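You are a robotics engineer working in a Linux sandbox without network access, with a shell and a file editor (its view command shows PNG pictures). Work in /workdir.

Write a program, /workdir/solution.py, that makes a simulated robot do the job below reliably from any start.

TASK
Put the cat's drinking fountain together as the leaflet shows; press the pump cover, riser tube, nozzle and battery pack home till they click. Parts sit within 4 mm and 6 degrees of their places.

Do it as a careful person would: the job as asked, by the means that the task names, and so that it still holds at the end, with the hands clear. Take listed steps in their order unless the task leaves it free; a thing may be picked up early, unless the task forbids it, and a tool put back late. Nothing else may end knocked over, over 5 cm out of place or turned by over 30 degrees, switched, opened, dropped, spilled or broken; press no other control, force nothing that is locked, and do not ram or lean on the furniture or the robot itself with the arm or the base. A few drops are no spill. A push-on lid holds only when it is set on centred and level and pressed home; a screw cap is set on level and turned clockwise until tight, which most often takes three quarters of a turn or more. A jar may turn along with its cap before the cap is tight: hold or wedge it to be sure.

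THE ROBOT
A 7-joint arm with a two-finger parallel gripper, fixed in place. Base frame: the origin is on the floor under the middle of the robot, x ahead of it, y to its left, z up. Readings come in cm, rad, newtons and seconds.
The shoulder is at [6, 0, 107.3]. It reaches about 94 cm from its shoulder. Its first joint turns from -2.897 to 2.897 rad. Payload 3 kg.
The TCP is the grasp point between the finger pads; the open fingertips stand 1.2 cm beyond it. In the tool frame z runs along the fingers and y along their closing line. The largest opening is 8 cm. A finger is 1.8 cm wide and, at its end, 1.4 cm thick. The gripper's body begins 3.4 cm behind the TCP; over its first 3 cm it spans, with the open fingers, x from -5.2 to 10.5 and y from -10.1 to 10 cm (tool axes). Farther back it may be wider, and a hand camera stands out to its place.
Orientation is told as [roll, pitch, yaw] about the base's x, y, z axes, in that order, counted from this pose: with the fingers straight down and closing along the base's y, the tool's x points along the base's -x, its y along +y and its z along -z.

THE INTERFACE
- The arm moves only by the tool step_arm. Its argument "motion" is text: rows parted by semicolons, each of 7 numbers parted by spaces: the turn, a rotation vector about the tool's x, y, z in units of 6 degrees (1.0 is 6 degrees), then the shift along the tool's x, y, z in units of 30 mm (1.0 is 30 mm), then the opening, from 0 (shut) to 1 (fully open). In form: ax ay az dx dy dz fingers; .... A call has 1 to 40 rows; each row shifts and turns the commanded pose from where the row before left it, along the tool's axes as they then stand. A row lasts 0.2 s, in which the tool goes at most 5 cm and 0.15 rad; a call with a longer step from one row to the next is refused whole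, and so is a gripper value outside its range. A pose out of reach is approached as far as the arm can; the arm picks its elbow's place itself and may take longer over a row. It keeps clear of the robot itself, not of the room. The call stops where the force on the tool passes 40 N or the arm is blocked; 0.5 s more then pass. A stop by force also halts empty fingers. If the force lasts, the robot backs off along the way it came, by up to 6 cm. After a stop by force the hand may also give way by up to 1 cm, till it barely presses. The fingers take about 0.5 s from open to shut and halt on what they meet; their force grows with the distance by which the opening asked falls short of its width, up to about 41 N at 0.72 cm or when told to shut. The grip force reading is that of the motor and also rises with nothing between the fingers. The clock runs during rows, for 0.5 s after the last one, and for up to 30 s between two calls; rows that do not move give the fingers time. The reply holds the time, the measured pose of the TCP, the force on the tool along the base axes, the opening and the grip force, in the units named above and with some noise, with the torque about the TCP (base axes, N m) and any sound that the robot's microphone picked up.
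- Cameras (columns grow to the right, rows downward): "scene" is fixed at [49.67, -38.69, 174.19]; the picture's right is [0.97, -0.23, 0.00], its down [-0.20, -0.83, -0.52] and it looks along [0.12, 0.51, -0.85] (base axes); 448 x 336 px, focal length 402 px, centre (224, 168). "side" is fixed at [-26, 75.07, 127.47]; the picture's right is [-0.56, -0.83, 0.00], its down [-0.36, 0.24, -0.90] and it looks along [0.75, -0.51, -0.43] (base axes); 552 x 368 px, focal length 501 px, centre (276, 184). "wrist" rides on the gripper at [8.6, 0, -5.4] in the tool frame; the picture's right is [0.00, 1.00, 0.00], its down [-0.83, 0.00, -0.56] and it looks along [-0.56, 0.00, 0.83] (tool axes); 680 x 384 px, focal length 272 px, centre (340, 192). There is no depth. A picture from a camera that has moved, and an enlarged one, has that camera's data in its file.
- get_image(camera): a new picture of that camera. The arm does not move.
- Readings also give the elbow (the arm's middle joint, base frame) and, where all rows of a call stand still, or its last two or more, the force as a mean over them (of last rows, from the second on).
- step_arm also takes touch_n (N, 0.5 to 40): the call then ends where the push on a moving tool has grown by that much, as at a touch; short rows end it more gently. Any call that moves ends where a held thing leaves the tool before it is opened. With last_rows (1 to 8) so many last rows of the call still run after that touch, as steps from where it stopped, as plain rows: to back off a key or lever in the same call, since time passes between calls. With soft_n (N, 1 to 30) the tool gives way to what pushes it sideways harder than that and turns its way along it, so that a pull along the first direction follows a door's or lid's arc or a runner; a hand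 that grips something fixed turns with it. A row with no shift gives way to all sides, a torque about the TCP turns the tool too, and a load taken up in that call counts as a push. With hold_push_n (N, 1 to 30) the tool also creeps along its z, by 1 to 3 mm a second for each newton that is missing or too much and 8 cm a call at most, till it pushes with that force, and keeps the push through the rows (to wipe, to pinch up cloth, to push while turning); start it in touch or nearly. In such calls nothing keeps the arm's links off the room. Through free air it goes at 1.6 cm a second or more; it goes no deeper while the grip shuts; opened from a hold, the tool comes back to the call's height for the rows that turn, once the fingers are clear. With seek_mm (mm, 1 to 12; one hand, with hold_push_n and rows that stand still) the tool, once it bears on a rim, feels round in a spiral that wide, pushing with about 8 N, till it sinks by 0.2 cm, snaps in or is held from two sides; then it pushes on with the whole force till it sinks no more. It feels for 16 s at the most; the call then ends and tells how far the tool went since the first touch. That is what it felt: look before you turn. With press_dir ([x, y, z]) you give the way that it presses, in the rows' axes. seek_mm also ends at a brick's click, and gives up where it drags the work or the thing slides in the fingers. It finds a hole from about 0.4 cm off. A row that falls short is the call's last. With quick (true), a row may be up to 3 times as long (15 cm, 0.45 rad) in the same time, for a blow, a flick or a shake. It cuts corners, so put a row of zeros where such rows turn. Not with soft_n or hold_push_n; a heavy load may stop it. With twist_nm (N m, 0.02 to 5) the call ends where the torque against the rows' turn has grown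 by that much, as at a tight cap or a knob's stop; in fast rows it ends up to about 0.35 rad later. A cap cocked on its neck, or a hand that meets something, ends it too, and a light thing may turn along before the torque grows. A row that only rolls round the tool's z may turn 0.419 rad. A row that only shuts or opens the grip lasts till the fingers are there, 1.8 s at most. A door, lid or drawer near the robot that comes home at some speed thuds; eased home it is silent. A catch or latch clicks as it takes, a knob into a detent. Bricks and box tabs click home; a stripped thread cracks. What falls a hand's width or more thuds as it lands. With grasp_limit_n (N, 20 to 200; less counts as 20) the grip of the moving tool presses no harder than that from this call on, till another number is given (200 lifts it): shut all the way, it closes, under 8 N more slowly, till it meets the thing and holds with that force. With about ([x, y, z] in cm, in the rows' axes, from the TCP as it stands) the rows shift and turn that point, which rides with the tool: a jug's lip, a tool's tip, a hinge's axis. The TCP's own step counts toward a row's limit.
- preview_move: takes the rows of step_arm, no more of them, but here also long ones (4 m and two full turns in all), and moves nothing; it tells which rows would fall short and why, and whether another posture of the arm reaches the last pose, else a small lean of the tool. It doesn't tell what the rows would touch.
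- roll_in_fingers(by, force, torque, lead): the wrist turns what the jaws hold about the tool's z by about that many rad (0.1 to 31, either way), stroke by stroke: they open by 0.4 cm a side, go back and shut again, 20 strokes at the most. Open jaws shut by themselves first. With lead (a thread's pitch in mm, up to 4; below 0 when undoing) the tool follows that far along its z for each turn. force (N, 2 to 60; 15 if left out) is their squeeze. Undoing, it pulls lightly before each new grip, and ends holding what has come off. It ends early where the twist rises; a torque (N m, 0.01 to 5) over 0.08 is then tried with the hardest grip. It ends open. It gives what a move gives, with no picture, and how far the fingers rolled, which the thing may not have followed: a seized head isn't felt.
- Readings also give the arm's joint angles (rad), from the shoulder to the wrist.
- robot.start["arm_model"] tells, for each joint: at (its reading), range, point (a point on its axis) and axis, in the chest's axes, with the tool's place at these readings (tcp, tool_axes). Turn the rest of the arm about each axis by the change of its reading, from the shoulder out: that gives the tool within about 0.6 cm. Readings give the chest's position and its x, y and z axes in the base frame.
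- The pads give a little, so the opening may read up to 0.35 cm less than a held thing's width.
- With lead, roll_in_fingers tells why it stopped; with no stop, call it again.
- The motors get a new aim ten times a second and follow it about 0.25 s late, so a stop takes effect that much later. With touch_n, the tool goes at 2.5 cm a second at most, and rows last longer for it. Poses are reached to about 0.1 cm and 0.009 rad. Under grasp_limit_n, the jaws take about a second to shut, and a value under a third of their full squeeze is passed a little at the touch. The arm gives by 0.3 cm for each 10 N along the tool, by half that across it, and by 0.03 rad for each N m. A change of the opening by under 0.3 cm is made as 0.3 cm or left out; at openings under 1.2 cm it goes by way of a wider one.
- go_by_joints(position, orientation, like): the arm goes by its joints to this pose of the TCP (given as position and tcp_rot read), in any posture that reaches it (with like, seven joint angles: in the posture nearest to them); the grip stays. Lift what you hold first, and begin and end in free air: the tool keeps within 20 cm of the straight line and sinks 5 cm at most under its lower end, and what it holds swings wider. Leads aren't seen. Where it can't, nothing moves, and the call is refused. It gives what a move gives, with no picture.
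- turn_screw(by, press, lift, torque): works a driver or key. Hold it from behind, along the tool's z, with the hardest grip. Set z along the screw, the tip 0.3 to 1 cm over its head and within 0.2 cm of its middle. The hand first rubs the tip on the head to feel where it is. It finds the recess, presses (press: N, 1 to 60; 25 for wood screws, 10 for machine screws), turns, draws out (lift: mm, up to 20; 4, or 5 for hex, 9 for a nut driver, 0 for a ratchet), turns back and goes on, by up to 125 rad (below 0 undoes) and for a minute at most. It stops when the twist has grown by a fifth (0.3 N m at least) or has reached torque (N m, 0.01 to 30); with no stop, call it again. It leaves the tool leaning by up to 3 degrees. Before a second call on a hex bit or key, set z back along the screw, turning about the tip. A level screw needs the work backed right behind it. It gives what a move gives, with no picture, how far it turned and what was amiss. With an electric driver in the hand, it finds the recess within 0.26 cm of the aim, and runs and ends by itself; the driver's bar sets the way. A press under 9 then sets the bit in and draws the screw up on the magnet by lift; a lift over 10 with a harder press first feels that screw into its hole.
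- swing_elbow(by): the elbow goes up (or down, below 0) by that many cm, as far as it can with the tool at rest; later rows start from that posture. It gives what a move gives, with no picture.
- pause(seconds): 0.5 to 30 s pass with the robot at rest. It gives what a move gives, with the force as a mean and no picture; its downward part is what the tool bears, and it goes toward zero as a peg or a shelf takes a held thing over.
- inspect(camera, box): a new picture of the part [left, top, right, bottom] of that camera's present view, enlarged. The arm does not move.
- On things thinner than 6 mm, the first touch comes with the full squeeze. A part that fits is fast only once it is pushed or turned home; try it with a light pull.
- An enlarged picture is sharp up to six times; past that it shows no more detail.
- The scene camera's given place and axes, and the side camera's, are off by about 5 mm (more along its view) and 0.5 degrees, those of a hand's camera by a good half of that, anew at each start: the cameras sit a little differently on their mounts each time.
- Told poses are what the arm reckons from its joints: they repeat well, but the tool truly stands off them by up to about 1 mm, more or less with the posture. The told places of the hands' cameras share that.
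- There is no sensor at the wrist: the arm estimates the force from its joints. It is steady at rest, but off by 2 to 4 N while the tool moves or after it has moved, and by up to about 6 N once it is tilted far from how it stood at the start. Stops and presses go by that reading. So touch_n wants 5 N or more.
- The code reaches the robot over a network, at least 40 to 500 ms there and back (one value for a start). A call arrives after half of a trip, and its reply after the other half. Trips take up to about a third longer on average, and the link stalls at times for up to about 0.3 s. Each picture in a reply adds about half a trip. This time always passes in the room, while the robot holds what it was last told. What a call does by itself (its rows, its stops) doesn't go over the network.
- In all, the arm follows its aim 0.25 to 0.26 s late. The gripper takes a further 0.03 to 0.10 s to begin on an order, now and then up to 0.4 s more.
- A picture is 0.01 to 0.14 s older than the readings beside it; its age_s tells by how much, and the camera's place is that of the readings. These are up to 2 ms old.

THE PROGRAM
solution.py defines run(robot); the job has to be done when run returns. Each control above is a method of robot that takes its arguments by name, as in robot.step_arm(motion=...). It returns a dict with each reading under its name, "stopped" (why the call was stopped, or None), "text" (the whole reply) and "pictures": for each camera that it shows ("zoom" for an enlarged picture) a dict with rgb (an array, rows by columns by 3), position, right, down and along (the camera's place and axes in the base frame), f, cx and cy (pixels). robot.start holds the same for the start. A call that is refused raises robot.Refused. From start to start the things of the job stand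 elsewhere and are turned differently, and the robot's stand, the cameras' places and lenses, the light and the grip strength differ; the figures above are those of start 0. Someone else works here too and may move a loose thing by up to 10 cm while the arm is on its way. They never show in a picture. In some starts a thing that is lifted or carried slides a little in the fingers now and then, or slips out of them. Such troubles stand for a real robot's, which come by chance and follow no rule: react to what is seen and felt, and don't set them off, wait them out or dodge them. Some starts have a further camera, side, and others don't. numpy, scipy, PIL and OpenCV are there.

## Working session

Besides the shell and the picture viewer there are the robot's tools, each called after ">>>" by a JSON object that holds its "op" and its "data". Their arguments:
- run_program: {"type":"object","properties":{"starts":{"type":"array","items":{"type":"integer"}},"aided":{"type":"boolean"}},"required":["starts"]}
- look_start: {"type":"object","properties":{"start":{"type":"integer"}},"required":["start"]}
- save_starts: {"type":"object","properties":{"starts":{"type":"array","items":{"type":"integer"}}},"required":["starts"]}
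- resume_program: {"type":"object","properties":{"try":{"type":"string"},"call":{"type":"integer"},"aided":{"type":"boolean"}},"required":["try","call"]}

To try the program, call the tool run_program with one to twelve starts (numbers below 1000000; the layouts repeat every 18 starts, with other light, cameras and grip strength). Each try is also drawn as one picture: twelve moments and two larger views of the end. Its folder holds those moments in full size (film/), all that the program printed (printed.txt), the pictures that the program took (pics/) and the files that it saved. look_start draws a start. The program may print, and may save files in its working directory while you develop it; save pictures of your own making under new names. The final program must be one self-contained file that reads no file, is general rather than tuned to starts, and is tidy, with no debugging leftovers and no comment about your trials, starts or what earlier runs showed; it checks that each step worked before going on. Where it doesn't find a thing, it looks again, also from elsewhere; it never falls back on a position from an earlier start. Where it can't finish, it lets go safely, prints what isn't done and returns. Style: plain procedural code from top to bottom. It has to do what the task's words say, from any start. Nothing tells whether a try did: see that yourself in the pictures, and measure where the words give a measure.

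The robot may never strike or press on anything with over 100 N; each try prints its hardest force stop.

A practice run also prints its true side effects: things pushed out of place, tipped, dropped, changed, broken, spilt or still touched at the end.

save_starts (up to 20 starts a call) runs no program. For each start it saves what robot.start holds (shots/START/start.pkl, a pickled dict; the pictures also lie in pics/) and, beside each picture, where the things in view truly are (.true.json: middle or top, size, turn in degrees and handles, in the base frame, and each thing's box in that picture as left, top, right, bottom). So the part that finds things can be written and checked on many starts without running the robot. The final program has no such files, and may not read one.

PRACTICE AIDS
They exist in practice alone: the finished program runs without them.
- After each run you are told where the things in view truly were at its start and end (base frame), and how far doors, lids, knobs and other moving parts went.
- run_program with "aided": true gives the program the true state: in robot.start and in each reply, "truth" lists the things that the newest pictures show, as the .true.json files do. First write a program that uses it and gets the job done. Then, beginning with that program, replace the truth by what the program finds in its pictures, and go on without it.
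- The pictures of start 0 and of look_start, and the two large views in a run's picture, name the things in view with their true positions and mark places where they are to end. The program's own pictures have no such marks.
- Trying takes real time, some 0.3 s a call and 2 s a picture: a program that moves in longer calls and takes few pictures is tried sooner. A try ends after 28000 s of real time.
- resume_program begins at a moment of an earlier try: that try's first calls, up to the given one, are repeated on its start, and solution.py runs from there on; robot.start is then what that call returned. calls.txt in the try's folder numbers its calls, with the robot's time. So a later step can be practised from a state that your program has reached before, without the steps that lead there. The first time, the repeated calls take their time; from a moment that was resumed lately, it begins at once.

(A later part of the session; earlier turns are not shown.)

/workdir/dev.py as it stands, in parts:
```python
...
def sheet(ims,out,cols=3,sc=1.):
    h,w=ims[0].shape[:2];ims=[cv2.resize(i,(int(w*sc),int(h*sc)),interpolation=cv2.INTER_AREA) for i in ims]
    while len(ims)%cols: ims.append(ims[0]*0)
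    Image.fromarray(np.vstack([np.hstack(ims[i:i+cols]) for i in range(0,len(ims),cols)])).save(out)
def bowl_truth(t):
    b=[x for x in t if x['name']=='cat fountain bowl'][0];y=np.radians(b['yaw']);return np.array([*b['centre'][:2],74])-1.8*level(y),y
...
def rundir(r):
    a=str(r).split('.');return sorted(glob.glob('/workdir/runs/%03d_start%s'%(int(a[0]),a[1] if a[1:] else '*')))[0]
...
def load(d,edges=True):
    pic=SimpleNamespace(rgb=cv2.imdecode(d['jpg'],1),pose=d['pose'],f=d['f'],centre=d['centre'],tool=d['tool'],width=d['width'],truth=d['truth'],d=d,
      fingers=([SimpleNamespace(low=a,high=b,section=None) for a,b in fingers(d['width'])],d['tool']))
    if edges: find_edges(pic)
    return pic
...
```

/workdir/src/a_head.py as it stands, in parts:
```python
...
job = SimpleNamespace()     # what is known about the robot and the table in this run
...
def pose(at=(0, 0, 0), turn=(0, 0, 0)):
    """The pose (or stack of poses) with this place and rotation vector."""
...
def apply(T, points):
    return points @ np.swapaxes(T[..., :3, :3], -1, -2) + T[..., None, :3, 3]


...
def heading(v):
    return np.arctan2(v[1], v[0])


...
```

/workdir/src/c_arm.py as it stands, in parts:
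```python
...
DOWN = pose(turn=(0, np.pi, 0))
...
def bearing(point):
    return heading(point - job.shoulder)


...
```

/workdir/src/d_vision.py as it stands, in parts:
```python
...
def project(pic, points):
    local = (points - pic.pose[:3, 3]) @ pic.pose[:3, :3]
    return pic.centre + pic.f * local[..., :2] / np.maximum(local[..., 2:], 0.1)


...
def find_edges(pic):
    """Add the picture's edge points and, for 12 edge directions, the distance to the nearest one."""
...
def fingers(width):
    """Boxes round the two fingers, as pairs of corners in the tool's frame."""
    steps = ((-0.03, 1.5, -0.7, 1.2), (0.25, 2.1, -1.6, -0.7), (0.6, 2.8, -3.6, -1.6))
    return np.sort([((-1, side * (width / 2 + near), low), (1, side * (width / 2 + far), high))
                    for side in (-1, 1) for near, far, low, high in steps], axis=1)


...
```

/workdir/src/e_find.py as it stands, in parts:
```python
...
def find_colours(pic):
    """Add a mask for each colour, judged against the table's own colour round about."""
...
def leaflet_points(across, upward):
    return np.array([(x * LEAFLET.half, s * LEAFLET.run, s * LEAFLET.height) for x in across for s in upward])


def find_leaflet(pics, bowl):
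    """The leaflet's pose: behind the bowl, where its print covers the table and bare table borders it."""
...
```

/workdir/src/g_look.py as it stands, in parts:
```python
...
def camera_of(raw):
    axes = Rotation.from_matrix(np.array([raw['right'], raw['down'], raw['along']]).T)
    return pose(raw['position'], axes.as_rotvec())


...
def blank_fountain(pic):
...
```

View /workdir/v.png

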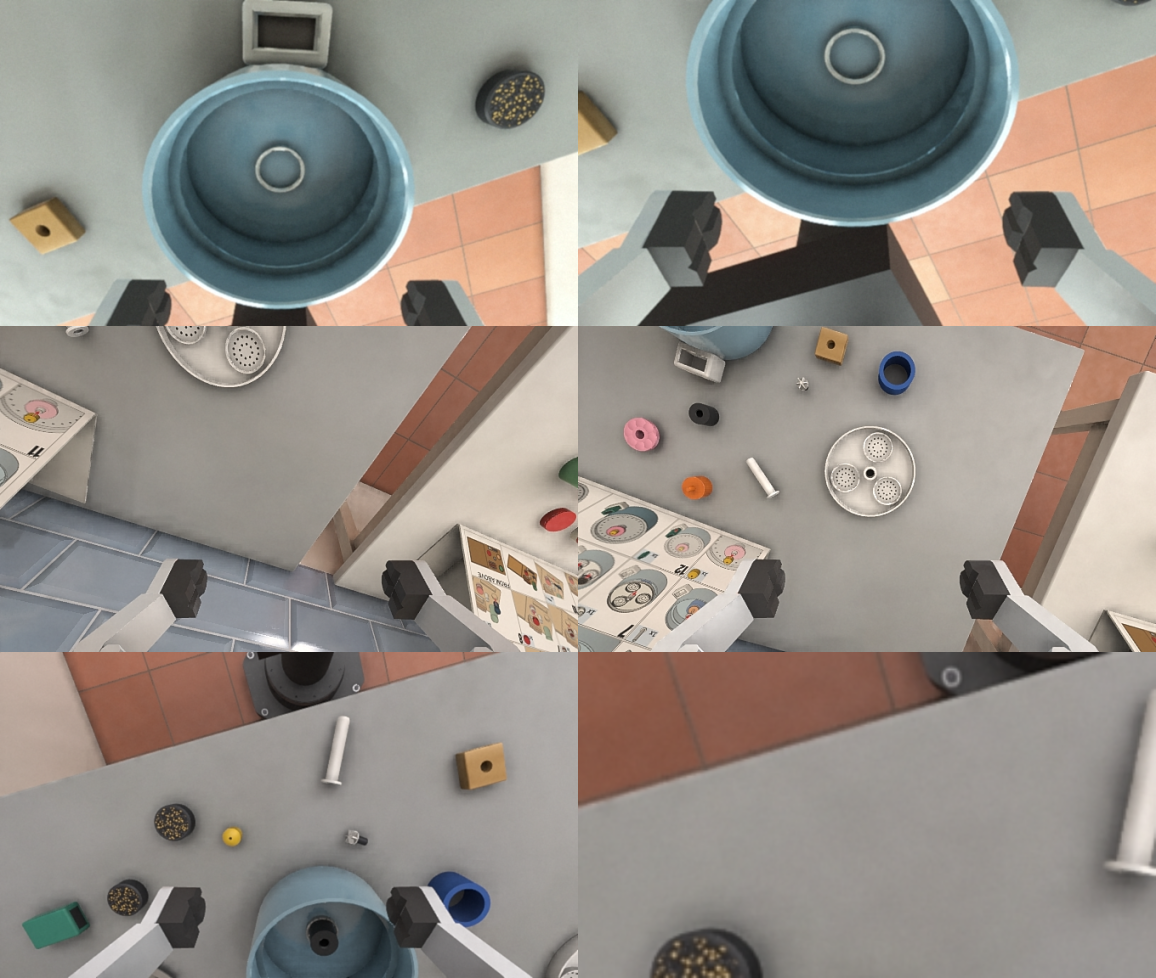

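```bash
cd /workdir && cat >> dev.py <<'E'
import json
def rawpics(r):
    out=[]
    for f in sorted(x for x in glob.glob(rundir(r)+'/pics/*.png') if '/000_' not in x and ('wrist' in x or 'zoom' in x)): out.append(f)
    return out
def loadraw(f,r,w=8):
    j=json.load(open(f[:-3]+'json'));j0=json.load(open('/workdir/start0/pics/000_wrist.json'))
    mount=inv(pose((40.18,-14.36,107.59),(0,0,.002))@DOWN)@camera_of(j0);T=camera_of(j);tool=T@inv(mount)
    pic=SimpleNamespace(rgb=cv2.imread(f)[...,::-1].copy(),pose=T,f=j['f'],centre=np.array([j['cx'],j['cy']])-.5,tool=tool,width=w,fingers=([SimpleNamespace(low=a,high=b,section=None) for a,b in fingers(w)],tool))
    find_edges(pic);return pic
def true_start(n):
    t={}
    for f in glob.glob('/workdir/shots/%d/pics/*.true.json'%n):
        j=json.load(open(f));j=j if isinstance(j,list) else j.get('things',j)
        for x in j: t[(x['name'],tuple(x.get('centre') or x.get('middle')))]=x
    return list(t.values())
E
cat > t8.py <<'E'
exec(open('/workdir/dev.py').read())
ims=[]
for r in ('19.13','19.17'):
    tr=true_start(int(r[3:]));b,_=bowl_truth(tr);L=[x for x in tr if 'leaflet' in x['name']]
    job.table=74;job.middle=b;job.shoulder=np.array([6,0,107.3]);job.leaflet=None
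    job.things=[SimpleNamespace(kind='bowl',pose=pose(b)),SimpleNamespace(kind='holder',pose=None)]
    P=[loadraw(f,r) for f in rawpics(r)[1:3]]
    for p in P: find_colours(p);blank_fountain(p)
    T=find_leaflet(P,b);print(r,b,np.degrees(bearing(b)),T[:3,3],np.degrees(heading(T[:3,0])),L)
    for p in P:
        im=p.rgb.copy();im[~p.masks['grey']&p.clear]//=2
        cv2.polylines(im,[np.int32(project(p,apply(T,leaflet_points((-1,1),(0,.4))[[0,1,3,2]])))],True,(255,0,0),2);ims.append(im)
sheet(ims,'v.png',2,.8)
E
python3 t8.py
```

```text
19.13 [42.042 16.519 74.   ] 24.623646874894746 [60.064 43.145 74.   ] -83.74854002035819 []
19.17 [22.339 44.969 74.   ] 70.03146526775527 [16.423 72.86  74.   ] -32.1121144919224 []
```

View /workdir/v.png

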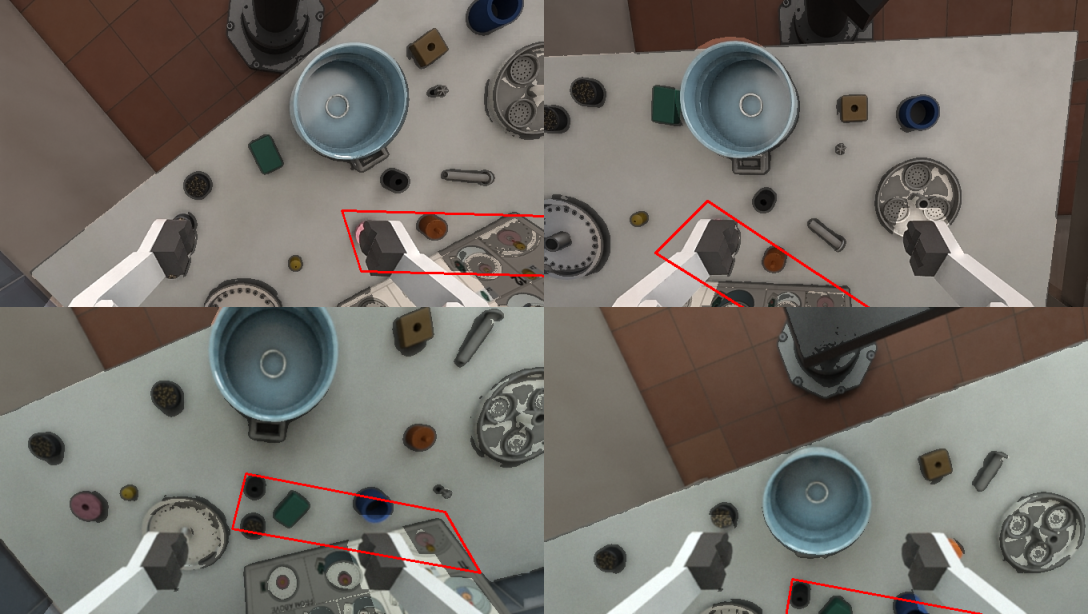

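```bash
cd /workdir; cat src/a_head.py src/b_parts.py src/c_arm.py
```

```text
"""Put the cat's drinking fountain together.

Lengths are in cm, angles in rad, and a pose is a 4x4 matrix in the base frame. Each part is found
with the wrist camera, picked up, measured in the fingers, set over its measured seat, lowered or
pressed home, and looked at again before the next one is fetched.
"""
from types import SimpleNamespace

import cv2
import numpy as np
from numpy.linalg import inv, norm
from scipy.ndimage import map_coordinates
from scipy.spatial import cKDTree
from scipy.spatial.transform import Rotation

job = SimpleNamespace()     # what is known about the robot and the table in this run
UP = np.array([0.0, 0.0, 1.0])


# ---------------------------------------------------------------- geometry

def pose(at=(0, 0, 0), turn=(0, 0, 0)):
    """The pose (or stack of poses) with this place and rotation vector."""
    at = np.asarray(at, float)
    T = np.tile(np.eye(4), at.shape[:-1] + (1, 1))
    T[..., :3, :3] = Rotation.from_rotvec(np.array(turn, float)).as_matrix()
    T[..., :3, 3] = at
    return T


def apply(T, points):
    return points @ np.swapaxes(T[..., :3, :3], -1, -2) + T[..., None, :3, 3]


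def shifted(T, by):
    return pose(by, 0 * np.asarray(by)) @ T


def turn_of(T):
    return Rotation.from_matrix(T[:3, :3]).as_rotvec()


def heading(v):
    return np.arctan2(v[1], v[0])


def level(angle):
    return np.stack([np.cos(angle), np.sin(angle), 0 * np.asarray(angle)], -1)


def tilt_of(T):
    return np.arccos(np.clip(T[2, 2], -1, 1))


def lathe(*outline, at=(0, 0, 0)):
    """A round solid from its (radius, height) outline, which runs outward, up and back in."""
    outline = np.array(outline, float)
    sides = np.roll(outline, -1, 0) - outline
    lengths = norm(sides, axis=1)
    sides /= lengths[:, None]
    gap = 0.06 + 0.03 * outline[:, 0].max()
    points, tangents, walls = [], [], []
    for corner, before, side, length in zip(outline, np.roll(sides, 1, 0), sides, lengths):
        if corner[0] > 0 and before[0] * side[1] - before[1] * side[0] > 0.6:
            angles = np.linspace(0, 2 * np.pi, int(2 * np.pi * corner[0] / gap), endpoint=False)
            points.append(corner[0] * level(angles) + corner[1] * UP + at)
            tangents.append(level(angles + np.pi / 2))
        if side[1] > 0.3:
            walls += [[*(corner + s * side), *side] for s in np.arange(gap / 2, length, gap)]
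    section = np.zeros(np.int32(outline.max(0)[::-1] * 50) + 6, np.uint8)
    cv2.fillPoly(section, [np.int32(np.round(outline * 50)) + [0, 2]], 1)
    radius = outline[:, 0].max()
    return SimpleNamespace(points=np.vstack(points), tangents=np.vstack(tangents), at=np.array(at), outline=outline,
                           walls=np.array(walls), rounding=0, section=cv2.erode(section, np.ones((5, 5))),
                           low=np.add(at, [-radius, -radius, outline[:, 1].min()]),
                           high=np.add(at, [radius, radius, outline[:, 1].max()]))


def wires(*ends):
    """Straight edges, each given by its two ends."""
    points, tangents = [], []
    for a, b in np.array(ends, float):
        count = int(np.clip(norm(b - a) / 0.15, 6, 40))
        points.append(np.linspace(a, b, count + 2)[1:-1])
        tangents.append(np.tile((b - a) / norm(b - a), (count, 1)))
    return SimpleNamespace(points=np.vstack(points), tangents=np.vstack(tangents), walls=(), rounding=0, low=None, outline=None)


def rectangle(x, y, z, gap=0.0):
    """The ends of a level rectangle's sides, drawn back from its corners by gap."""
    return [side for s in (-1, 1) for side in (((s * x, gap - y, z), (s * x, y - gap, z)),
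                                               ((gap - x, s * y, z), (x - gap, s * y, z)))]


def block(x, y, z, rounding):
    """A box with rounded edges that stands on its origin, with these half widths and this height."""
    posts = [((i * x, j * y, rounding), (i * x, j * y, z - rounding)) for i in (-1, 1) for j in (-1, 1)]
    piece = wires(*rectangle(x, y, 0, rounding), *rectangle(x, y, z, rounding), *posts)
    piece.outward = np.sign(piece.points - z / 2 * UP) * (abs(piece.tangents) < 0.5)
    piece.low, piece.high = np.array([-x, -y, 0]) + 0.7 * rounding, np.array([x, y, z]) - 0.7 * rounding
    piece.rounding, piece.section = rounding, None
    return piece


# ---------------------------------------------------------------- the parts, each standing on its origin

POCKETS = 4.5 * level(np.pi / 2 + np.arange(3) * 2 * np.pi / 3)
SHAPES = {
    'bowl': [lathe((0, 0), (8.5, 0), (8.5, 8.4), (8.15, 8.4), (8.0, 8.25), (8.0, 5.4), (7.2, 5.4), (7.2, 1), (0, 1)),
             lathe((1.8, 1), (2.1, 1), (2.1, 1.55), (1.95, 1.55), (1.8, 1.4))],
    'holder': [block(1.7, 2.8, 3.6, 0.4), wires(*rectangle(1.17, 2.17, 3.6), *rectangle(1.05, 2.05, 3.48))],
    'pump': [lathe((0, 0), (1.7, 0), (1.7, 2.6), (0.68, 2.6), (0.56, 2.45), (0.56, 0.8), (0, 0.8))],
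    'impeller': [lathe((0, 0), (0.48, 0), (0.48, 1.7), (0.9, 1.7), (0.9, 1.8), (0.22, 1.8), (0.22, 2.6), (0, 2.6)),
                 wires(*[apply(pose(turn=k * np.pi / 3 * UP), np.array([(0.22, y, 2.6), (0.9, y, 2.6)]))
                         for k in range(6) for y in (-0.055, 0.055)])],
    'cover': [lathe((0, 0), (2.0, 0), (2.0, 2.1), (0.48, 2.1), (0.48, 3.0), (0.36, 3.3), (0, 3.3))],
    'sleeve': [lathe((2.13, 0), (2.8, 0), (2.8, 3.4), (2.13, 3.4))],
    'riser': [lathe((0.5, 0), (1.2, 0), (1.2, 0.3), (0.71, 0.3), (0.71, 7.2), (0.62, 7.5), (0.5, 7.5))],
    'basket': [lathe((0.85, 0), (7.87, 0), (7.87, 1.5), (7.6, 1.5), (7.6, 0.3), (1.12, 0.3), (1.12, 3.4), (0.85, 3.4))]
    + [lathe((2.29, 0.3), (2.58, 0.3), (2.58, 0.9), (2.44, 0.9), (2.29, 0.77), at=pocket) for pocket in POCKETS],
    'filter': [lathe((0, 0), (2.08, 0), (2.2, 0.13), (2.2, 1.45), (2.06, 1.6), (0, 1.6))],
    'dish': [lathe((1.17, 0), (7.8, 0), (7.8, 0.7), (8.7, 0.7), (8.7, 0.9), (7.63, 0.9), (7.45, 0.2), (1.5, 0.2), (1.5, 2.2), (1.17, 2.2))],
    'flower': [lathe((0.76, 0), (1.3, 0), (1.3, 1.0), (2.75, 1.0), (2.75, 1.5), (0.76, 1.5))],
    'nozzle': [lathe((0.18, 0), (1.1, 0), (1.1, 1.2), (0.95, 1.48), (0.6, 1.7), (0.18, 1.72))],
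    'battery': [block(1, 2, 6.18, 0.3), wires(*rectangle(0.6, 1.4, 6.2))],
    'block': [block(2.2, 2.2, 1.6, 0.1)],
}
FINGER_EDGES = [wires(*[((x0, side * y0, z0), (x1, side * y1, z1)) for side in (-1, 1) for x0, y0, z0, x1, y1, z1 in (
    (0.88, 4.2, 0.955, 0.88, 4.9, 0.955), (0.88, 4.96, 0.85, 0.88, 4.96, -0.45),
    (0.7, 4.87, -0.55, -0.8, 4.87, -0.55), (-0.895, 4.2, -0.55, -0.895, 4.8, -0.55))])]

# How far a part that is not round may stand turned from how it is thought to.
TURNING = {'impeller': 0.55, 'basket': 0.1, 'battery': 0.15, 'holder': 0.05}

# How the two long parts lie on the table, with their tops toward +x.
LYING = {'riser': pose((-3.75, 0, 1.2), (0, 1.64, 0)), 'battery': pose((-3.1, 0, 1.0), (0, np.pi / 2, 0))}

# Colours against the table's, as ranges of log red/green, log blue/green, log brightness and contrast.
COLOURS = {
    'grey': ((-0.05, 0.05), (-0.05, 0.05), (-0.7, 0.15), (0, 0.05)),
    'table': ((-0.055, 0.055), (-0.055, 0.055), (-0.5, 0.3), (0, 0.035)),
    'steel': ((-0.07, 0.09), (-0.08, 0.07), (-0.35, 0.13), (0, 9)),
    'pale': ((-0.06, 0.07), (-0.07, 0.06), (-0.12, 2), (0, 9)),
    'white': ((-0.06, 0.07), (-0.07, 0.06), (0.1, 2), (0, 9)),
    'spoked': ((-0.07, 0.08), (-0.08, 0.07), (-0.3, 2), (0.035, 9)),
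    'black': ((-0.06, 0.06), (-0.03, 0.1), (-3, -0.3), (0, 9)),
    'speckled': ((0, 0.3), (-0.45, -0.02), (-3, -0.25), (0, 9)),
    'pale blue': ((-0.28, -0.08), (0.03, 0.2), (-0.8, 0.5), (0, 9)),
    'blue': ((-0.6, -0.2), (0.3, 0.8), (-1.5, 0.3), (0, 9)),
    'orange': ((0.38, 0.9), (-1.1, -0.3), (-1, 0.3), (0, 9)),
    'pink': ((0.22, 0.55), (0.03, 0.25), (-0.5, 0.6), (0, 9)),
    'yellow': ((0.06, 0.3), (-1.5, -0.5), (-0.8, 0.4), (0, 9)),
    'green': ((-1, -0.35), (-0.3, 0), (-1.5, 0.2), (0, 9)),
    'wood': ((0.12, 0.33), (-0.55, -0.2), (-0.5, 0.4), (0, 9)),
}


def ring(radius, z, count=10):
    return radius * level(np.arange(count) * 2 * np.pi / count) + z * UP


def patch(x, y, z):
    return np.array([(i * x, j * y, z) for i in (0, -1, -0.5, 0.5, 1) for j in (-1, 1)])


# Each thing on the table: its colour, points of its top that show it, and the radius that it covers.
LOOKS = {
    'bowl': ('pale blue', ring(8.25, 8.4), 8.5),
    'dish': ('steel', ring(4.5, 0.2), 8.7),
    'basket': ('pale', ring(6.2, 0.4), 7.85),
    'sleeve': ('blue', ring(2.46, 3.4), 2.8),
    'flower': ('pink', ring(1.8, 1.5), 2.75),
    'battery': ('green', patch(2.5, 1.4, 2.0), 3.7),
    'cover': ('orange', ring(1.3, 2.1), 2.0),
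    'nozzle': ('yellow', ring(0.6, 1.6), 1.1),
    'filter': ('speckled', ring(1.3, 1.6), 2.2),
    'pump': ('black', ring(1.2, 2.6), 1.7),
    'block': ('wood', ring(1.5, 1.6), 3.1),
    'riser': ('white', patch(3.0, 0.25, 1.2), 3.9),
    'impeller': ('spoked', ring(0.55, 2.3), 0.9),
}

# The leaflet leans back from the middle of its lower edge: half its width, its run, height and depth.
LEAFLET = SimpleNamespace(half=21.0, run=13.5, height=26.5, depth=19.3)

# How a standing part is held: the height of the fingertips above its foot, and its width there.
# The second grip, lower down, serves to move a part that is hard to get at.
GRIPS = {
    'pump': ((2.12, 3.4), (0.9, 3.4)), 'impeller': ((2.05, 1.8), (1.3, 1.8)), 'cover': ((2.2, 0.96), (0.7, 4.0)),
    'sleeve': ((2.4, 5.6), (1.5, 5.6)), 'riser': ((5.3, 1.4),) * 2, 'basket': ((1.6, 2.2),) * 2,
    'filter': ((0.85, 4.4), (0.5, 4.4)), 'dish': ((0.8, 3.0),) * 2, 'flower': ((0.6, 5.5),) * 2,
    'nozzle': ((0.3, 2.2),) * 2, 'battery': ((4.6, 4.0),) * 2,
}

# The leaflet's steps in their order: what a part goes onto, its seat's height above the table,
# and how far above the seat the two first meet.
STEPS = {
    'pump': ('bowl', 1.0, 0.55), 'impeller': ('pump', 1.8, 1.8), 'cover': ('pump', 2.8, 1.6),
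    'sleeve': ('cover', 1.0, 3.9), 'riser': ('cover', 4.93, 1.2), 'basket': ('riser', 5.4, 7.0),
    'filter': ('basket', 5.7, 0.6), 'dish': ('basket', 7.72, 4.7), 'flower': ('riser', 9.93, 2.5),
    'nozzle': ('riser', 11.6, 0.85), 'battery': ('holder', 1.0, 2.6),
}
# The parts that click home, and from how far above their seats they have to be pressed.
CLICKS = {'cover': 0.6, 'riser': 0.6, 'nozzle': 0.9, 'battery': 1.4}
END_FOR_END = pose((0, 0, 6.2), (np.pi, 0, 0))      # the battery the other way round
HOLDER = pose((10.4, 0, 0))


# ---------------------------------------------------------------- moving the arm

DOWN = pose(turn=(0, np.pi, 0))


def hand_at(at, yaw, lean=0.0):
    """The hand with its camera behind it as seen along yaw, and its fingers leaning forward by lean."""
    return pose(at, yaw * UP) @ pose(turn=(0, -lean, 0)) @ DOWN


def bearing(point):
    return heading(point - job.shoulder)


def hand_values(T):
    """A hand pose as place, lean and roll of the wrist, with the roll counted within the last joint's range."""
    local = pose(turn=-bearing(T[:3, 3]) * UP) @ T @ DOWN
    axis = np.cross(UP, local[:3, 2])
    lean = axis * tilt_of(local) / max(norm(axis), 1e-9)
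    roll = heading((pose(turn=-lean) @ local)[:3, 0])
    return np.r_[T[:3, 3], lean, (roll + 2.36) % (2 * np.pi) - 2.36]


def between(start, end, pace=4.0, turn=0.13):
    """Hand poses, one for each row, on the straight way from start to end."""
    first, last = hand_values(start), hand_values(end)

    def poses(shares):
        v = first + shares[:, None] * (last - first)
        facing = pose(v[:, :3], heading((v[:, :3] - job.shoulder).T)[:, None] * UP)
        return facing @ pose(0 * v[:, :3], v[:, 3:6]) @ pose(0 * v[:, :3], v[:, 6:] * UP) @ DOWN

    shares = np.linspace(0, 1, 61)
    steps = inv(poses(shares[:-1])) @ poses(shares[1:])
    turns = Rotation.from_matrix(steps[:, :3, :3]).magnitude()
    rows = np.r_[0, np.cumsum(np.maximum(norm(steps[:, :3, 3], axis=1) / pace, turns / turn) + 1e-6)]
    return list(poses(np.interp(np.linspace(0, rows[-1], int(rows[-1]) + 2)[1:], rows, shares)))


def motion(start, poses):
    rows = []
    for T in poses:
        step = job.offset @ inv(start) @ T @ inv(job.offset)
        rows.append(' '.join('%.4f' % v for v in (*turn_of(step) / np.radians(6), *step[:3, 3] / 3, job.opening / 8)))
        start = T
    return ';'.join(rows)


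def note(reply):
    told = pose(reply['position'], Rotation.from_euler('xyz', reply['tcp_rot']).as_rotvec()) @ DOWN
    job.tool, job.width, job.force = told @ job.offset, reply['width'], reply['force']
    job.clicked |= any(word in str(reply.get('heard')) for word in ('snap', 'click'))
    return reply


def send(poses, **options):
    """Run the rows that lead through these poses. Returns why they were stopped, or None."""
    for first in range(0, len(poses), 40):
        stopped = note(job.robot.step_arm(motion=motion(job.aim, poses[first:first + 40]), **options))['stopped']
        job.aim = job.tool if stopped else poses[first:first + 40][-1]
        if stopped:
            return stopped
    return None


def check_hold():
    if job.held and job.width < 0.5 * job.held.width:
        raise RuntimeError('it slipped out of the fingers')


def move(goal, pace=4.0):
    """Take the hand straight to a pose through free air."""
    for _ in range(4):
        stopped = send(between(job.aim, goal, pace))
        check_hold()
        if stopped and 'left the tool' not in stopped:
            raise RuntimeError('the arm was stopped: ' + stopped)
        miss = inv(job.aim) @ job.tool
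        close = norm(miss[:3, 3]) < 0.16 and norm(turn_of(miss)) < 0.02
        job.aim = job.aim @ pose(0.25 * miss[:3, 3], 0.25 * turn_of(miss)) if close else job.tool
        if close and not stopped:
            return
    if norm(job.tool[:3, 3] - goal[:3, 3]) > 0.4:
        raise RuntimeError('the hand did not get there')


def rise(by, pace=4.0):
    move(shifted(job.aim, by * UP), pace)


def lower(goal, pace=0.3, touch=6):
    """Go toward a pose till something holds the hand up. Returns how far short of it the hand ended."""
    short = np.inf
    for _ in range(6):
        stopped = send(between(job.aim, goal, pace), touch_n=touch)
        check_hold()
        before, short = short, norm(job.tool[:3, 3] - goal[:3, 3])
        if not stopped or short < 0.15 or (before - short < 0.12 and 'left the tool' not in stopped):
            break
    return short


def set_fingers(opening):
    job.opening = float(np.clip(opening, 0, 8))
    send([job.aim])


def press():
    """Push straight down, harder and harder, till there is a click; then take the push off again."""
    down = [float(v) for v in -job.tool[2, :3]]
    for force in (12, 17, 22, 26, 30, 30):
        if not job.clicked:
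            send([job.aim] * 10, hold_push_n=force, press_dir=down)
    for _ in range(5):
        if job.force[2] > 4:
            send([shifted(job.aim, 0.03 * (job.force[2] - 1) * UP)])
    job.aim = job.tool
```

```bash
cd /workdir; cat src/d_vision.py src/e_find.py src/f_plan.py
```

```text
# ---------------------------------------------------------------- measuring in pictures

def project(pic, points):
    local = (points - pic.pose[:3, 3]) @ pic.pose[:3, :3]
    return pic.centre + pic.f * local[..., :2] / np.maximum(local[..., 2:], 0.1)


def in_frame(pic, pixels, border=2):
    return ((pixels > border) & (pixels < np.array(pic.rgb.shape[1::-1]) - 1 - border)).all(-1)


def lookup(image, pixels):
    columns = np.clip(pixels[..., 0] + 0.5, 0, image.shape[1] - 1).astype(int)
    rows = np.clip(pixels[..., 1] + 0.5, 0, image.shape[0] - 1).astype(int)
    return rows, columns


def find_edges(pic):
    """Add the picture's edge points and, for 12 edge directions, the distance to the nearest one."""
    image = cv2.GaussianBlur(pic.rgb.astype(np.float32), (0, 0), 1.1)
    brightness = 8 * (cv2.GaussianBlur(image, (0, 0), 8) + 30)
    gx, gy = cv2.Sobel(image, -1, 1, 0) / brightness, cv2.Sobel(image, -1, 0, 1) / brightness
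    strongest = (gx ** 2 + gy ** 2).argmax(2)[..., None]
    gx, gy = (np.take_along_axis(g, strongest, 2)[..., 0] for g in (gx, gy))
    size = np.hypot(gx, gy)
    floor = 2e4 * max(0.005, 2.5 * np.median(size))
    rows, columns = np.nonzero(cv2.Canny(np.int16(gx * 2e4), np.int16(gy * 2e4), floor, 1.7 * floor, L2gradient=True))
    normals = np.stack([gx[rows, columns], gy[rows, columns]], -1) / size[rows, columns, None]
    points = np.stack([columns, rows], -1).astype(float)
    before, peak, after = (map_coordinates(size, (points + s * normals).T[::-1], order=1) for s in (-1, 0, 1))
    points += normals * np.clip((after - before) / np.maximum(4 * peak - 2 * before - 2 * after, 1e-9), -0.7, 0.7)[:, None]
    angles = np.arctan2(normals[:, 0], -normals[:, 1])
    pic.edges = cKDTree(np.c_[points, 5 * np.cos(2 * angles), 5 * np.sin(2 * angles)])
    pic.distance = np.zeros((12,) + size.shape, np.float32)
    for k in range(12):
        clear = np.ones(size.shape, np.uint8)
        alike = np.cos(2 * (angles - k * np.pi / 12)) > 0.8
        clear[rows[alike], columns[alike]] = 0
        pic.distance[k] = np.minimum(cv2.distanceTransform(clear, cv2.DIST_L2, 5), 200)


def fingers(width):
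    """Boxes round the two fingers, as pairs of corners in the tool's frame."""
    steps = ((-0.03, 1.5, -0.7, 1.2), (0.25, 2.1, -1.6, -0.7), (0.6, 2.8, -3.6, -1.6))
    return np.sort([((-1, side * (width / 2 + near), low), (1, side * (width / 2 + far), high))
                    for side in (-1, 1) for near, far, low, high in steps], axis=1)


def hidden(points, eye, things):
    """Which of these points the things, given as (shape, pose), hide from the eye."""
    covered = np.zeros(len(points), bool)
    for shape, T in things:
        start = apply(inv(T), points)
        ray = apply(inv(T), eye[None]) - start + 1e-9
        for piece in (piece for piece in shape if piece.low is not None):
            ends = (piece.low - start) / ray, (piece.high - start) / ray
            enter, leave = np.maximum(np.minimum(*ends).max(1), 0), np.minimum(np.maximum(*ends).min(1), 1)
            met = np.flatnonzero(enter < leave)
            if piece.section is None:
                covered[met] = True
                continue
            steps = np.linspace(enter[met], leave[met], 60, axis=1)[..., None]
            along = start[met, None] + steps * ray[met, None] - piece.at
            cells = np.stack([np.hypot(along[..., 0], along[..., 1]) * 50, along[..., 2] * 50 + 2], -1)
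            covered[met] |= piece.section[lookup(piece.section, cells)].any(1)
    return covered


def outline(eye, shape, T, others=()):
    """The edge and silhouette points of a shape that show from the eye, with their tangents."""
    points, tangents = [], []
    for piece in shape:
        local = apply(inv(T), eye[None])[0]
        if piece.rounding:
            core = piece.points - piece.rounding * piece.outward
            out = np.cross(piece.tangents, local - core)
            out /= norm(out, axis=1, keepdims=True)
            facing = (out * piece.outward).sum(1, keepdims=True)
            points.append((core + piece.rounding * np.sign(facing) * out)[abs(facing[:, 0]) > 1])
            tangents.append(piece.tangents[abs(facing[:, 0]) > 1])
            continue
        points.append(piece.points)
        tangents.append(piece.tangents)
        if len(piece.walls):
            local -= piece.at
            r, z, outward, upward = piece.walls.T
            cosine = (r + outward * (local[2] - z) / upward) / max(np.hypot(*local[:2]), 1e-6)
            for side in (-1, 1):
                out = level(heading(local) + side * np.arccos(np.clip(cosine, -1, 1)))
                points.append((r[:, None] * out + z[:, None] * UP + piece.at)[abs(cosine) < 0.95])
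                tangents.append((outward[:, None] * out + upward[:, None] * UP)[abs(cosine) < 0.95])
    points, tangents = np.vstack(points), np.vstack(tangents)
    seen = ~hidden(apply(T, points), eye, [(shape, T), *others])
    return points[seen], tangents[seen]


def visible(pic, points, others):
    return in_frame(pic, project(pic, points)) & ~hidden(points, pic.pose[:3, 3], [pic.fingers, *others])


def shown(pic, shape, T, others=()):
    """The part of a shape's outline that lies in the picture, clear of the fingers."""
    points, tangents = outline(pic.pose[:3, 3], shape, T, others)
    seen = visible(pic, apply(T, points), ())
    return points[seen], tangents[seen]


def draw(pic, points, tangents, poses):
    """Where these edge points fall in the picture for each pose, and the direction of the edge there."""
    pixels = project(pic, apply(poses, points))
    step = project(pic, apply(poses, points + 0.01 * tangents)) - pixels
    return pixels, np.arctan2(step[..., 1], step[..., 0])


def match(pic, points, tangents, poses, blur):
    """For each pose, the share of the edge points that lie within about blur pixels of a like edge."""
    pixels, angles = draw(pic, points, tangents, poses)
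    distance = pic.distance[(np.round(angles * 12 / np.pi).astype(int) % 12, *lookup(pic.rgb, pixels))]
    return (in_frame(pic, pixels) / (1 + (distance / blur) ** 2)).mean(-1)


def search(score, reach, count=1500):
    """The values within about +-reach that score best: tried all over, then ever closer round the best."""
    random = np.random.default_rng(0)
    trials = random.uniform(-1, 1, (count, len(reach))) * reach
    trials[0] = 0
    for size in (0.25, 0.1, 0.04, 0.02):
        best = trials[np.argsort(-score(trials, size))[:30]]
        trials = np.vstack([best, np.repeat(best, 30, 0) + random.normal(size=(900, len(reach))) * reach * size * 0.6])
    return best[0]


def fit(pic, shape, T, reach, others=(), frame=None, spread=None):
    """Move a shape from the pose T till its outline lies on the picture's edges.

    reach bounds the shift and turn along the frame's axes; spread is how far they are likely to go.
    Returns the pose and the share of the outline that was found, or 0 if too little of it shows.
    """
    frame = pose(T[:3, 3]) if frame is None else frame
    reach = np.array(reach, float)
    spread = np.maximum(reach if spread is None else spread, 1e-5)
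    rest = inv(frame) @ T

    def poses(q):
        return frame @ pose(q[..., :3], q[..., 3:]) @ rest

    points, tangents = shown(pic, shape, T, others)
    if len(points) < 12:
        return T, 0.0
    few = np.random.default_rng(0).permutation(len(points))[:160]
    pixels = project(pic, apply(poses(np.vstack([np.zeros(6), np.diag(reach)])), points[few]))
    sweep = 0.6 * norm(norm(pixels - pixels[0], axis=-1).mean(1))
    q = search(lambda q, size: match(pic, points[few], tangents[few], poses(q), max(1.2, 0.4 * size * sweep)), reach)
    points, tangents = shown(pic, shape, poses(q), others)
    if len(points) < 12:
        return T, 0.0
    for scale in (2.5, 2.0, 1.5, 1.2, 1.0, 1.0, 1.0):
        pixels, angles = draw(pic, points, tangents, poses(q + np.vstack([np.zeros(6), 1e-4 * np.eye(6)])))
        normals = np.stack([-np.sin(angles[0]), np.cos(angles[0])], -1)
        gap, index = pic.edges.query(np.c_[pixels[0], 5 * np.cos(2 * angles[0]), 5 * np.sin(2 * angles[0])])
        errors = ((pic.edges.data[index, :2] - pixels[0]) * normals).sum(1)
        found = (gap < 2 + 1.5 * scale) / (1 + (errors / scale) ** 2)
        weights = found ** 2 * 30 / len(points)
        slopes = ((pixels[1:] - pixels[0]) * normals).sum(2) / 1e-4
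        q = q + np.linalg.solve(slopes * weights @ slopes.T + np.diag(spread ** -2.0),
                                slopes @ (weights * errors) - q / spread ** 2)
    return poses(q), found.mean()


# ---------------------------------------------------------------- finding things on the table

def on_plane(pic, pixels, z):
    rays = np.c_[(pixels - pic.centre) / pic.f, np.ones(len(pixels))] @ pic.pose[:3, :3].T
    return pic.pose[:3, 3] + rays * (z - pic.pose[2, 3]) / np.minimum(rays[:, 2:], -0.05)


def corners(low, high):
    return np.where(np.indices((2, 2, 2)).reshape(3, -1).T, high, low)


def blank(pic, points):
    """Leave out of the search the part of the picture that these points enclose."""
    hull = cv2.convexHull(np.int32(np.clip(project(pic, points), -1e4, 1e4)))
    pic.clear &= cv2.fillConvexPoly(np.zeros(pic.clear.shape, np.uint8), hull, 1) == 0


def find_colours(pic):
    """Add a mask for each colour, judged against the table's own colour round about."""
    pic.clear = np.ones(pic.rgb.shape[:2], bool)
    for low, high in fingers(pic.width):
        blank(pic, apply(pic.tool, corners(low - 0.1, high + 0.1)))
    image = np.log(cv2.GaussianBlur(pic.rgb.astype(np.float32), (0, 0), 0.8) + 8)
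    red, green, blue = cv2.split(cv2.GaussianBlur(image, (0, 0), 1.0))
    light = image.mean(2)
    contrast = cv2.GaussianBlur(np.hypot(*np.gradient(light)), (0, 0), 1.5)
    tone = np.dstack([red - green, blue - green, light, contrast])
    places = on_plane(pic, np.indices(light.shape)[::-1].reshape(2, -1).T, job.table).reshape(*light.shape, 3)
    near = norm(places - job.middle, axis=2)
    plain = pic.clear & (contrast < 0.02) & (abs(tone[..., :2]).max(2) < 0.2)
    tone[..., :3] -= np.median(tone[plain & (near <= np.quantile(near[plain], 0.4))], 0)[:3]
    for _ in range(4):
        weight = np.float32(plain & (abs(tone[..., :2]).max(2) < 0.04) & (abs(tone[..., 2]) < 0.17))
        sums = cv2.GaussianBlur(np.dstack([tone[..., :3] * weight[..., None], weight])[::8, ::8], (0, 0), 7)
        tone[..., :3] -= cv2.resize(sums[..., :3] / (sums[..., 3:] + 0.02), light.shape[::-1])
    pic.masks = {colour: (cv2.inRange(tone, *np.array(ranges, float).T.copy()) > 0) & pic.clear & (near < 75)
                 for colour, ranges in COLOURS.items()}


def share(pic, mask, points):
    """The share of these points (along the last axis but one) that the mask covers in the picture."""
    pixels = project(pic, points)
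    return (mask[lookup(mask, pixels)] & in_frame(pic, pixels)).mean(-1)


def spot(pic, kind):
    """The places where a thing of this kind seems to rest on the table, as (score, pose)."""
    colour, face, radius = LOOKS[kind]
    mask, rest = pic.masks[colour] & pic.clear, LYING.get(kind, np.eye(4))
    points, tangents = outline(60 * UP, SHAPES[kind][:1], rest)
    few = np.random.default_rng(0).permutation(len(points))[:64]
    step = 0.45 if radius > 7 else 0.25
    marks = on_plane(pic, np.argwhere(mask)[:, ::-1], job.table + face[0, 2])
    marks = np.unique(np.round(marks[:, :2] / step) @ [1, 1j]) * step
    marks = np.c_[marks.real, marks.imag, np.full(len(marks), job.table + face[0, 2])]
    turns = {'riser': np.arange(0, 6.28, 0.1), 'battery': np.arange(0, 3.14, 0.1), 'block': np.arange(0, 1.57, 0.15)}
    scores, poses = [], []
    for turn in turns.get(kind, [0]):
        turned = pose(turn=turn * UP)
        places = marks - apply(turned, face)[0]
        for point in apply(turned, face)[[3, 5, 8]] if kind in turns else ():
            places = places[share(pic, mask, places[:, None] + point) > 0]
        coloured = share(pic, mask, places[:, None] + apply(turned, face))
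        places, coloured = places[coloured > 0.55], coloured[coloured > 0.55]
        beside = apply(turned, patch(3, 1.9, 0)) if kind == 'riser' else ring(radius + 1.8, 0, 16)
        around = share(pic, pic.masks['table'], places[:, None] + beside)
        kept = around > (0.55 if kind in ('impeller', 'riser') else 0.1)
        poses.append(pose(places[kept]) @ turned @ rest)
        scores.append(match(pic, points[few], tangents[few], poses[-1], 1.6) * coloured[kept] * (0.7 + 0.3 * around[kept]))
    scores, poses, found = np.concatenate(scores), np.concatenate(poses), []
    while len(scores) and scores.max() > 0.25 and len(found) < 6:
        best = poses[scores.argmax()]
        found.append((scores.max(), best))
        apart = norm((poses @ inv(rest))[:, :3, 3] - (best @ inv(rest))[:3, 3], axis=1) > 1.5 * radius
        scores, poses = scores[apart], poses[apart]
    return found


def leaflet_points(across, upward):
    return np.array([(x * LEAFLET.half, s * LEAFLET.run, s * LEAFLET.height) for x in across for s in upward])


def find_leaflet(pics, bowl):
    """The leaflet's pose: behind the bowl, where its print covers the table and bare table borders it."""
    frame = pose(bowl, (heading(bowl - job.shoulder) - np.pi / 2) * UP)
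    inside = leaflet_points(np.linspace(-0.98, 0.98, 15), (0.015, 0.05, 0.15, 0.3))
    outside = np.vstack([leaflet_points(np.linspace(-1, 1, 21), (0,)) - (0, 0.6, 0),
                         leaflet_points(np.linspace(-1, 1, 11), (0,)) - (0, 2.5, 0),
                         leaflet_points((-1.2, -1.1, -1.03, 1.03, 1.1, 1.2), (0.01, 0.08, 0.16, 0.25))])
    maps = [cv2.GaussianBlur(pic.clear * (1 - 2 * np.float32(pic.masks['grey'])), (0, 0), 1.5) for pic in pics]

    def poses(q):
        return frame @ pose(0 * q, q[..., 2:] * UP) @ pose(q * (1, 1, 0) + (0, 21, 0))

    def score(q, size):
        total = 0
        for pic, printed in zip(pics, maps):
            for sign, points in ((1, inside), (-1, outside)):
                pixels = project(pic, apply(poses(q), points))
                total = total + sign * (printed[lookup(printed, pixels)] * in_frame(pic, pixels)).mean(-1)
        return total

    return poses(search(score, np.array([22, 12, 1.3]), 12000))


# ---------------------------------------------------------------- keeping clear of things

CELL, SPAN = 0.25, 120.0
# Boxes round the gripper's body, the box behind it, the camera, its bracket and the wrist.
HAND_BOXES = (((-2, -10.2, -10), (2, 10.2, -3.4)), ((-5.2, -1.4, -8.4), (-2, 1.4, -4.45)),
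              ((7.9, -1.4, -8.5), (10.9, 1.4, -6.4)), ((8.5, -1.4, -6.4), (9.9, 1.4, -5.3)),
              ((2, -0.5, -10), (8, 0.5, -7.5)), ((-4.5, -4.5, -16), (4.5, 4.5, -11)), ((-6, -6, -27), (6, 6, -17)))


def box_points(boxes, gap):
    points = []
    for low, high in boxes:
        grid = np.stack(np.meshgrid(*[np.linspace(a, b, int((b - a) / gap) + 2) for a, b in zip(low, high)]), -1)
        points.append(grid[((grid == low) | (grid == high)).any(-1)])
    return np.vstack(points)


HAND = np.vstack([box_points(HAND_BOXES[:-2], 1.1), box_points(HAND_BOXES[-2:], 2.5)])


def cells(points):
    return (points[..., :2] - job.shoulder[:2] + SPAN) / CELL


def relief(*without):
    """Maps of the height of all that stands on the table, widened by a tight and by an ample margin."""
    top = np.zeros((int(2 * SPAN / CELL),) * 2, np.float32)

    def fill(points, height, hole=None):
        area = cv2.fillConvexPoly(np.zeros(top.shape, np.uint8), cv2.convexHull(np.int32(cells(points) + 0.5)), 1)
        if hole is not None:
            cv2.fillConvexPoly(area, np.int32(cells(hole) + 0.5), 0)
        np.maximum(top, height, out=top, where=area > 0)

    for thing in job.things:
        if thing.pose is None or any(thing is other for other in without):
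            continue
        for piece in SHAPES[thing.kind]:
            if piece.outline is None or tilt_of(thing.pose) > 0.3:
                points = apply(thing.pose, piece.points)
                fill(points, points[:, 2].max())
                continue
            for (outer, z0), (inner, z1) in zip(piece.outline, np.roll(piece.outline, -1, 0)):
                if inner < outer:
                    rims = [apply(thing.pose, ring(r, max(z0, z1), 48) + piece.at) for r in (outer, inner - 0.1)]
                    fill(rims[0], rims[0][:, 2].max(), rims[1] if inner > 2 else None)
    if job.leaflet is not None:
        for share_up in np.linspace(0, 1, 25)[:-1]:
            low, high = (-LEAFLET.half, share_up * LEAFLET.run, 0), (LEAFLET.half, LEAFLET.depth, 0)
            fill(apply(job.leaflet, corners(low, high)), job.table + (share_up + 0.04) * LEAFLET.height)
    return [cv2.dilate(top, cv2.getStructuringElement(cv2.MORPH_ELLIPSE, (size, size))) for size in (5, 13)]


def headroom(heights, poses, points):
    """How far each point, carried to each pose, stands above the height map."""
    placed = apply(poses, points)
    return placed[..., 2] - heights[lookup(heights, cells(placed))]


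def strain(poses):
    """A cost for hand poses near the end of the arm's reach or the wrist's roll; infinite beyond them."""
    along = poses[:, :3, 2]
    out = poses[:, :3, 3] - 21.0 * along - job.shoulder
    across = out - (out * along).sum(1, keepdims=True) * along
    stretch = norm(out - 8.8 * across / norm(across, axis=1, keepdims=True), axis=1)
    roll = np.array([hand_values(T)[6] for T in poses])
    cost = 0.3 * np.maximum(stretch - 67, 0) + 0.1 * np.maximum(30 - stretch, 0) + 0.1 * abs(roll)
    cost += 3 * np.maximum(abs(roll - 0.785) - 2.6, 0)
    return np.where((stretch < 71.3) & (abs(roll - 0.785) < 2.95), cost, np.inf)


def risk(maps, poses, opening=None):
    """A cost for hand poses that come near something; infinite where they would touch it."""
    points = HAND if opening is None else np.vstack([HAND, box_points(fingers(opening), 0.6)])
    cost = strain(poses)
    live = np.flatnonzero(np.isfinite(cost))
    heights = apply(poses[live], HAND)[..., 2].min(1) - job.table
    touching = (headroom(maps[0], poses[live], points).min(1) < 0.1) | (heights < 0.5)
    near = (headroom(maps[1], poses[live], points) < 0.8).sum(1)
    cost[live] += np.where(touching, np.inf, 0.25 * np.sqrt(near) + np.maximum(1.5 - heights, 0))
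    return cost


def way_to(goal):
    """The corners of a way to a pose: up, across above everything, and down."""
    load = apply(job.hold, SHAPES[job.held.kind][0].points[::4]) if job.held else np.zeros((0, 3))
    points = np.vstack([HAND, box_points(fingers(job.opening), 1.0), load])
    heights = np.maximum(relief(job.held)[1], job.table)
    across = np.array([job.aim, *between(job.aim, goal, 1.5, 0.1)])
    z = (across[:, 2, 3] - headroom(heights, across, points).min(1)).max() + 2.0
    z = max(z, min(job.aim[2, 3], goal[2, 3]))
    return [shifted(T, max(z - T[2, 3], 0) * UP) for T in (job.aim, goal)] + [goal]


def reachable(*poses):
    """Whether the arm can follow the way to the first of these poses, and on through the others."""
    way = [job.aim, *way_to(poses[0]), *poses[1:]]
    rows = [T for a, b in zip(way, way[1:]) for T in between(a, b, 15, 0.3)]
    return 'fall short' not in job.robot.preview_move(motion=motion(job.aim, rows))['text']


def travel(goal):
    for corner in way_to(goal):
        if abs(corner - job.aim).max() > 0.05:
            move(corner)


def cheapest(poses, costs, lift=0.0):
    """The index of the cheapest hand pose that the arm reaches from above, or None."""
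    for index in np.argsort(costs, kind='stable')[:12]:
        if np.isfinite(costs[index]) and reachable(shifted(poses[index], lift * UP), poses[index]):
            return index
    return None
```

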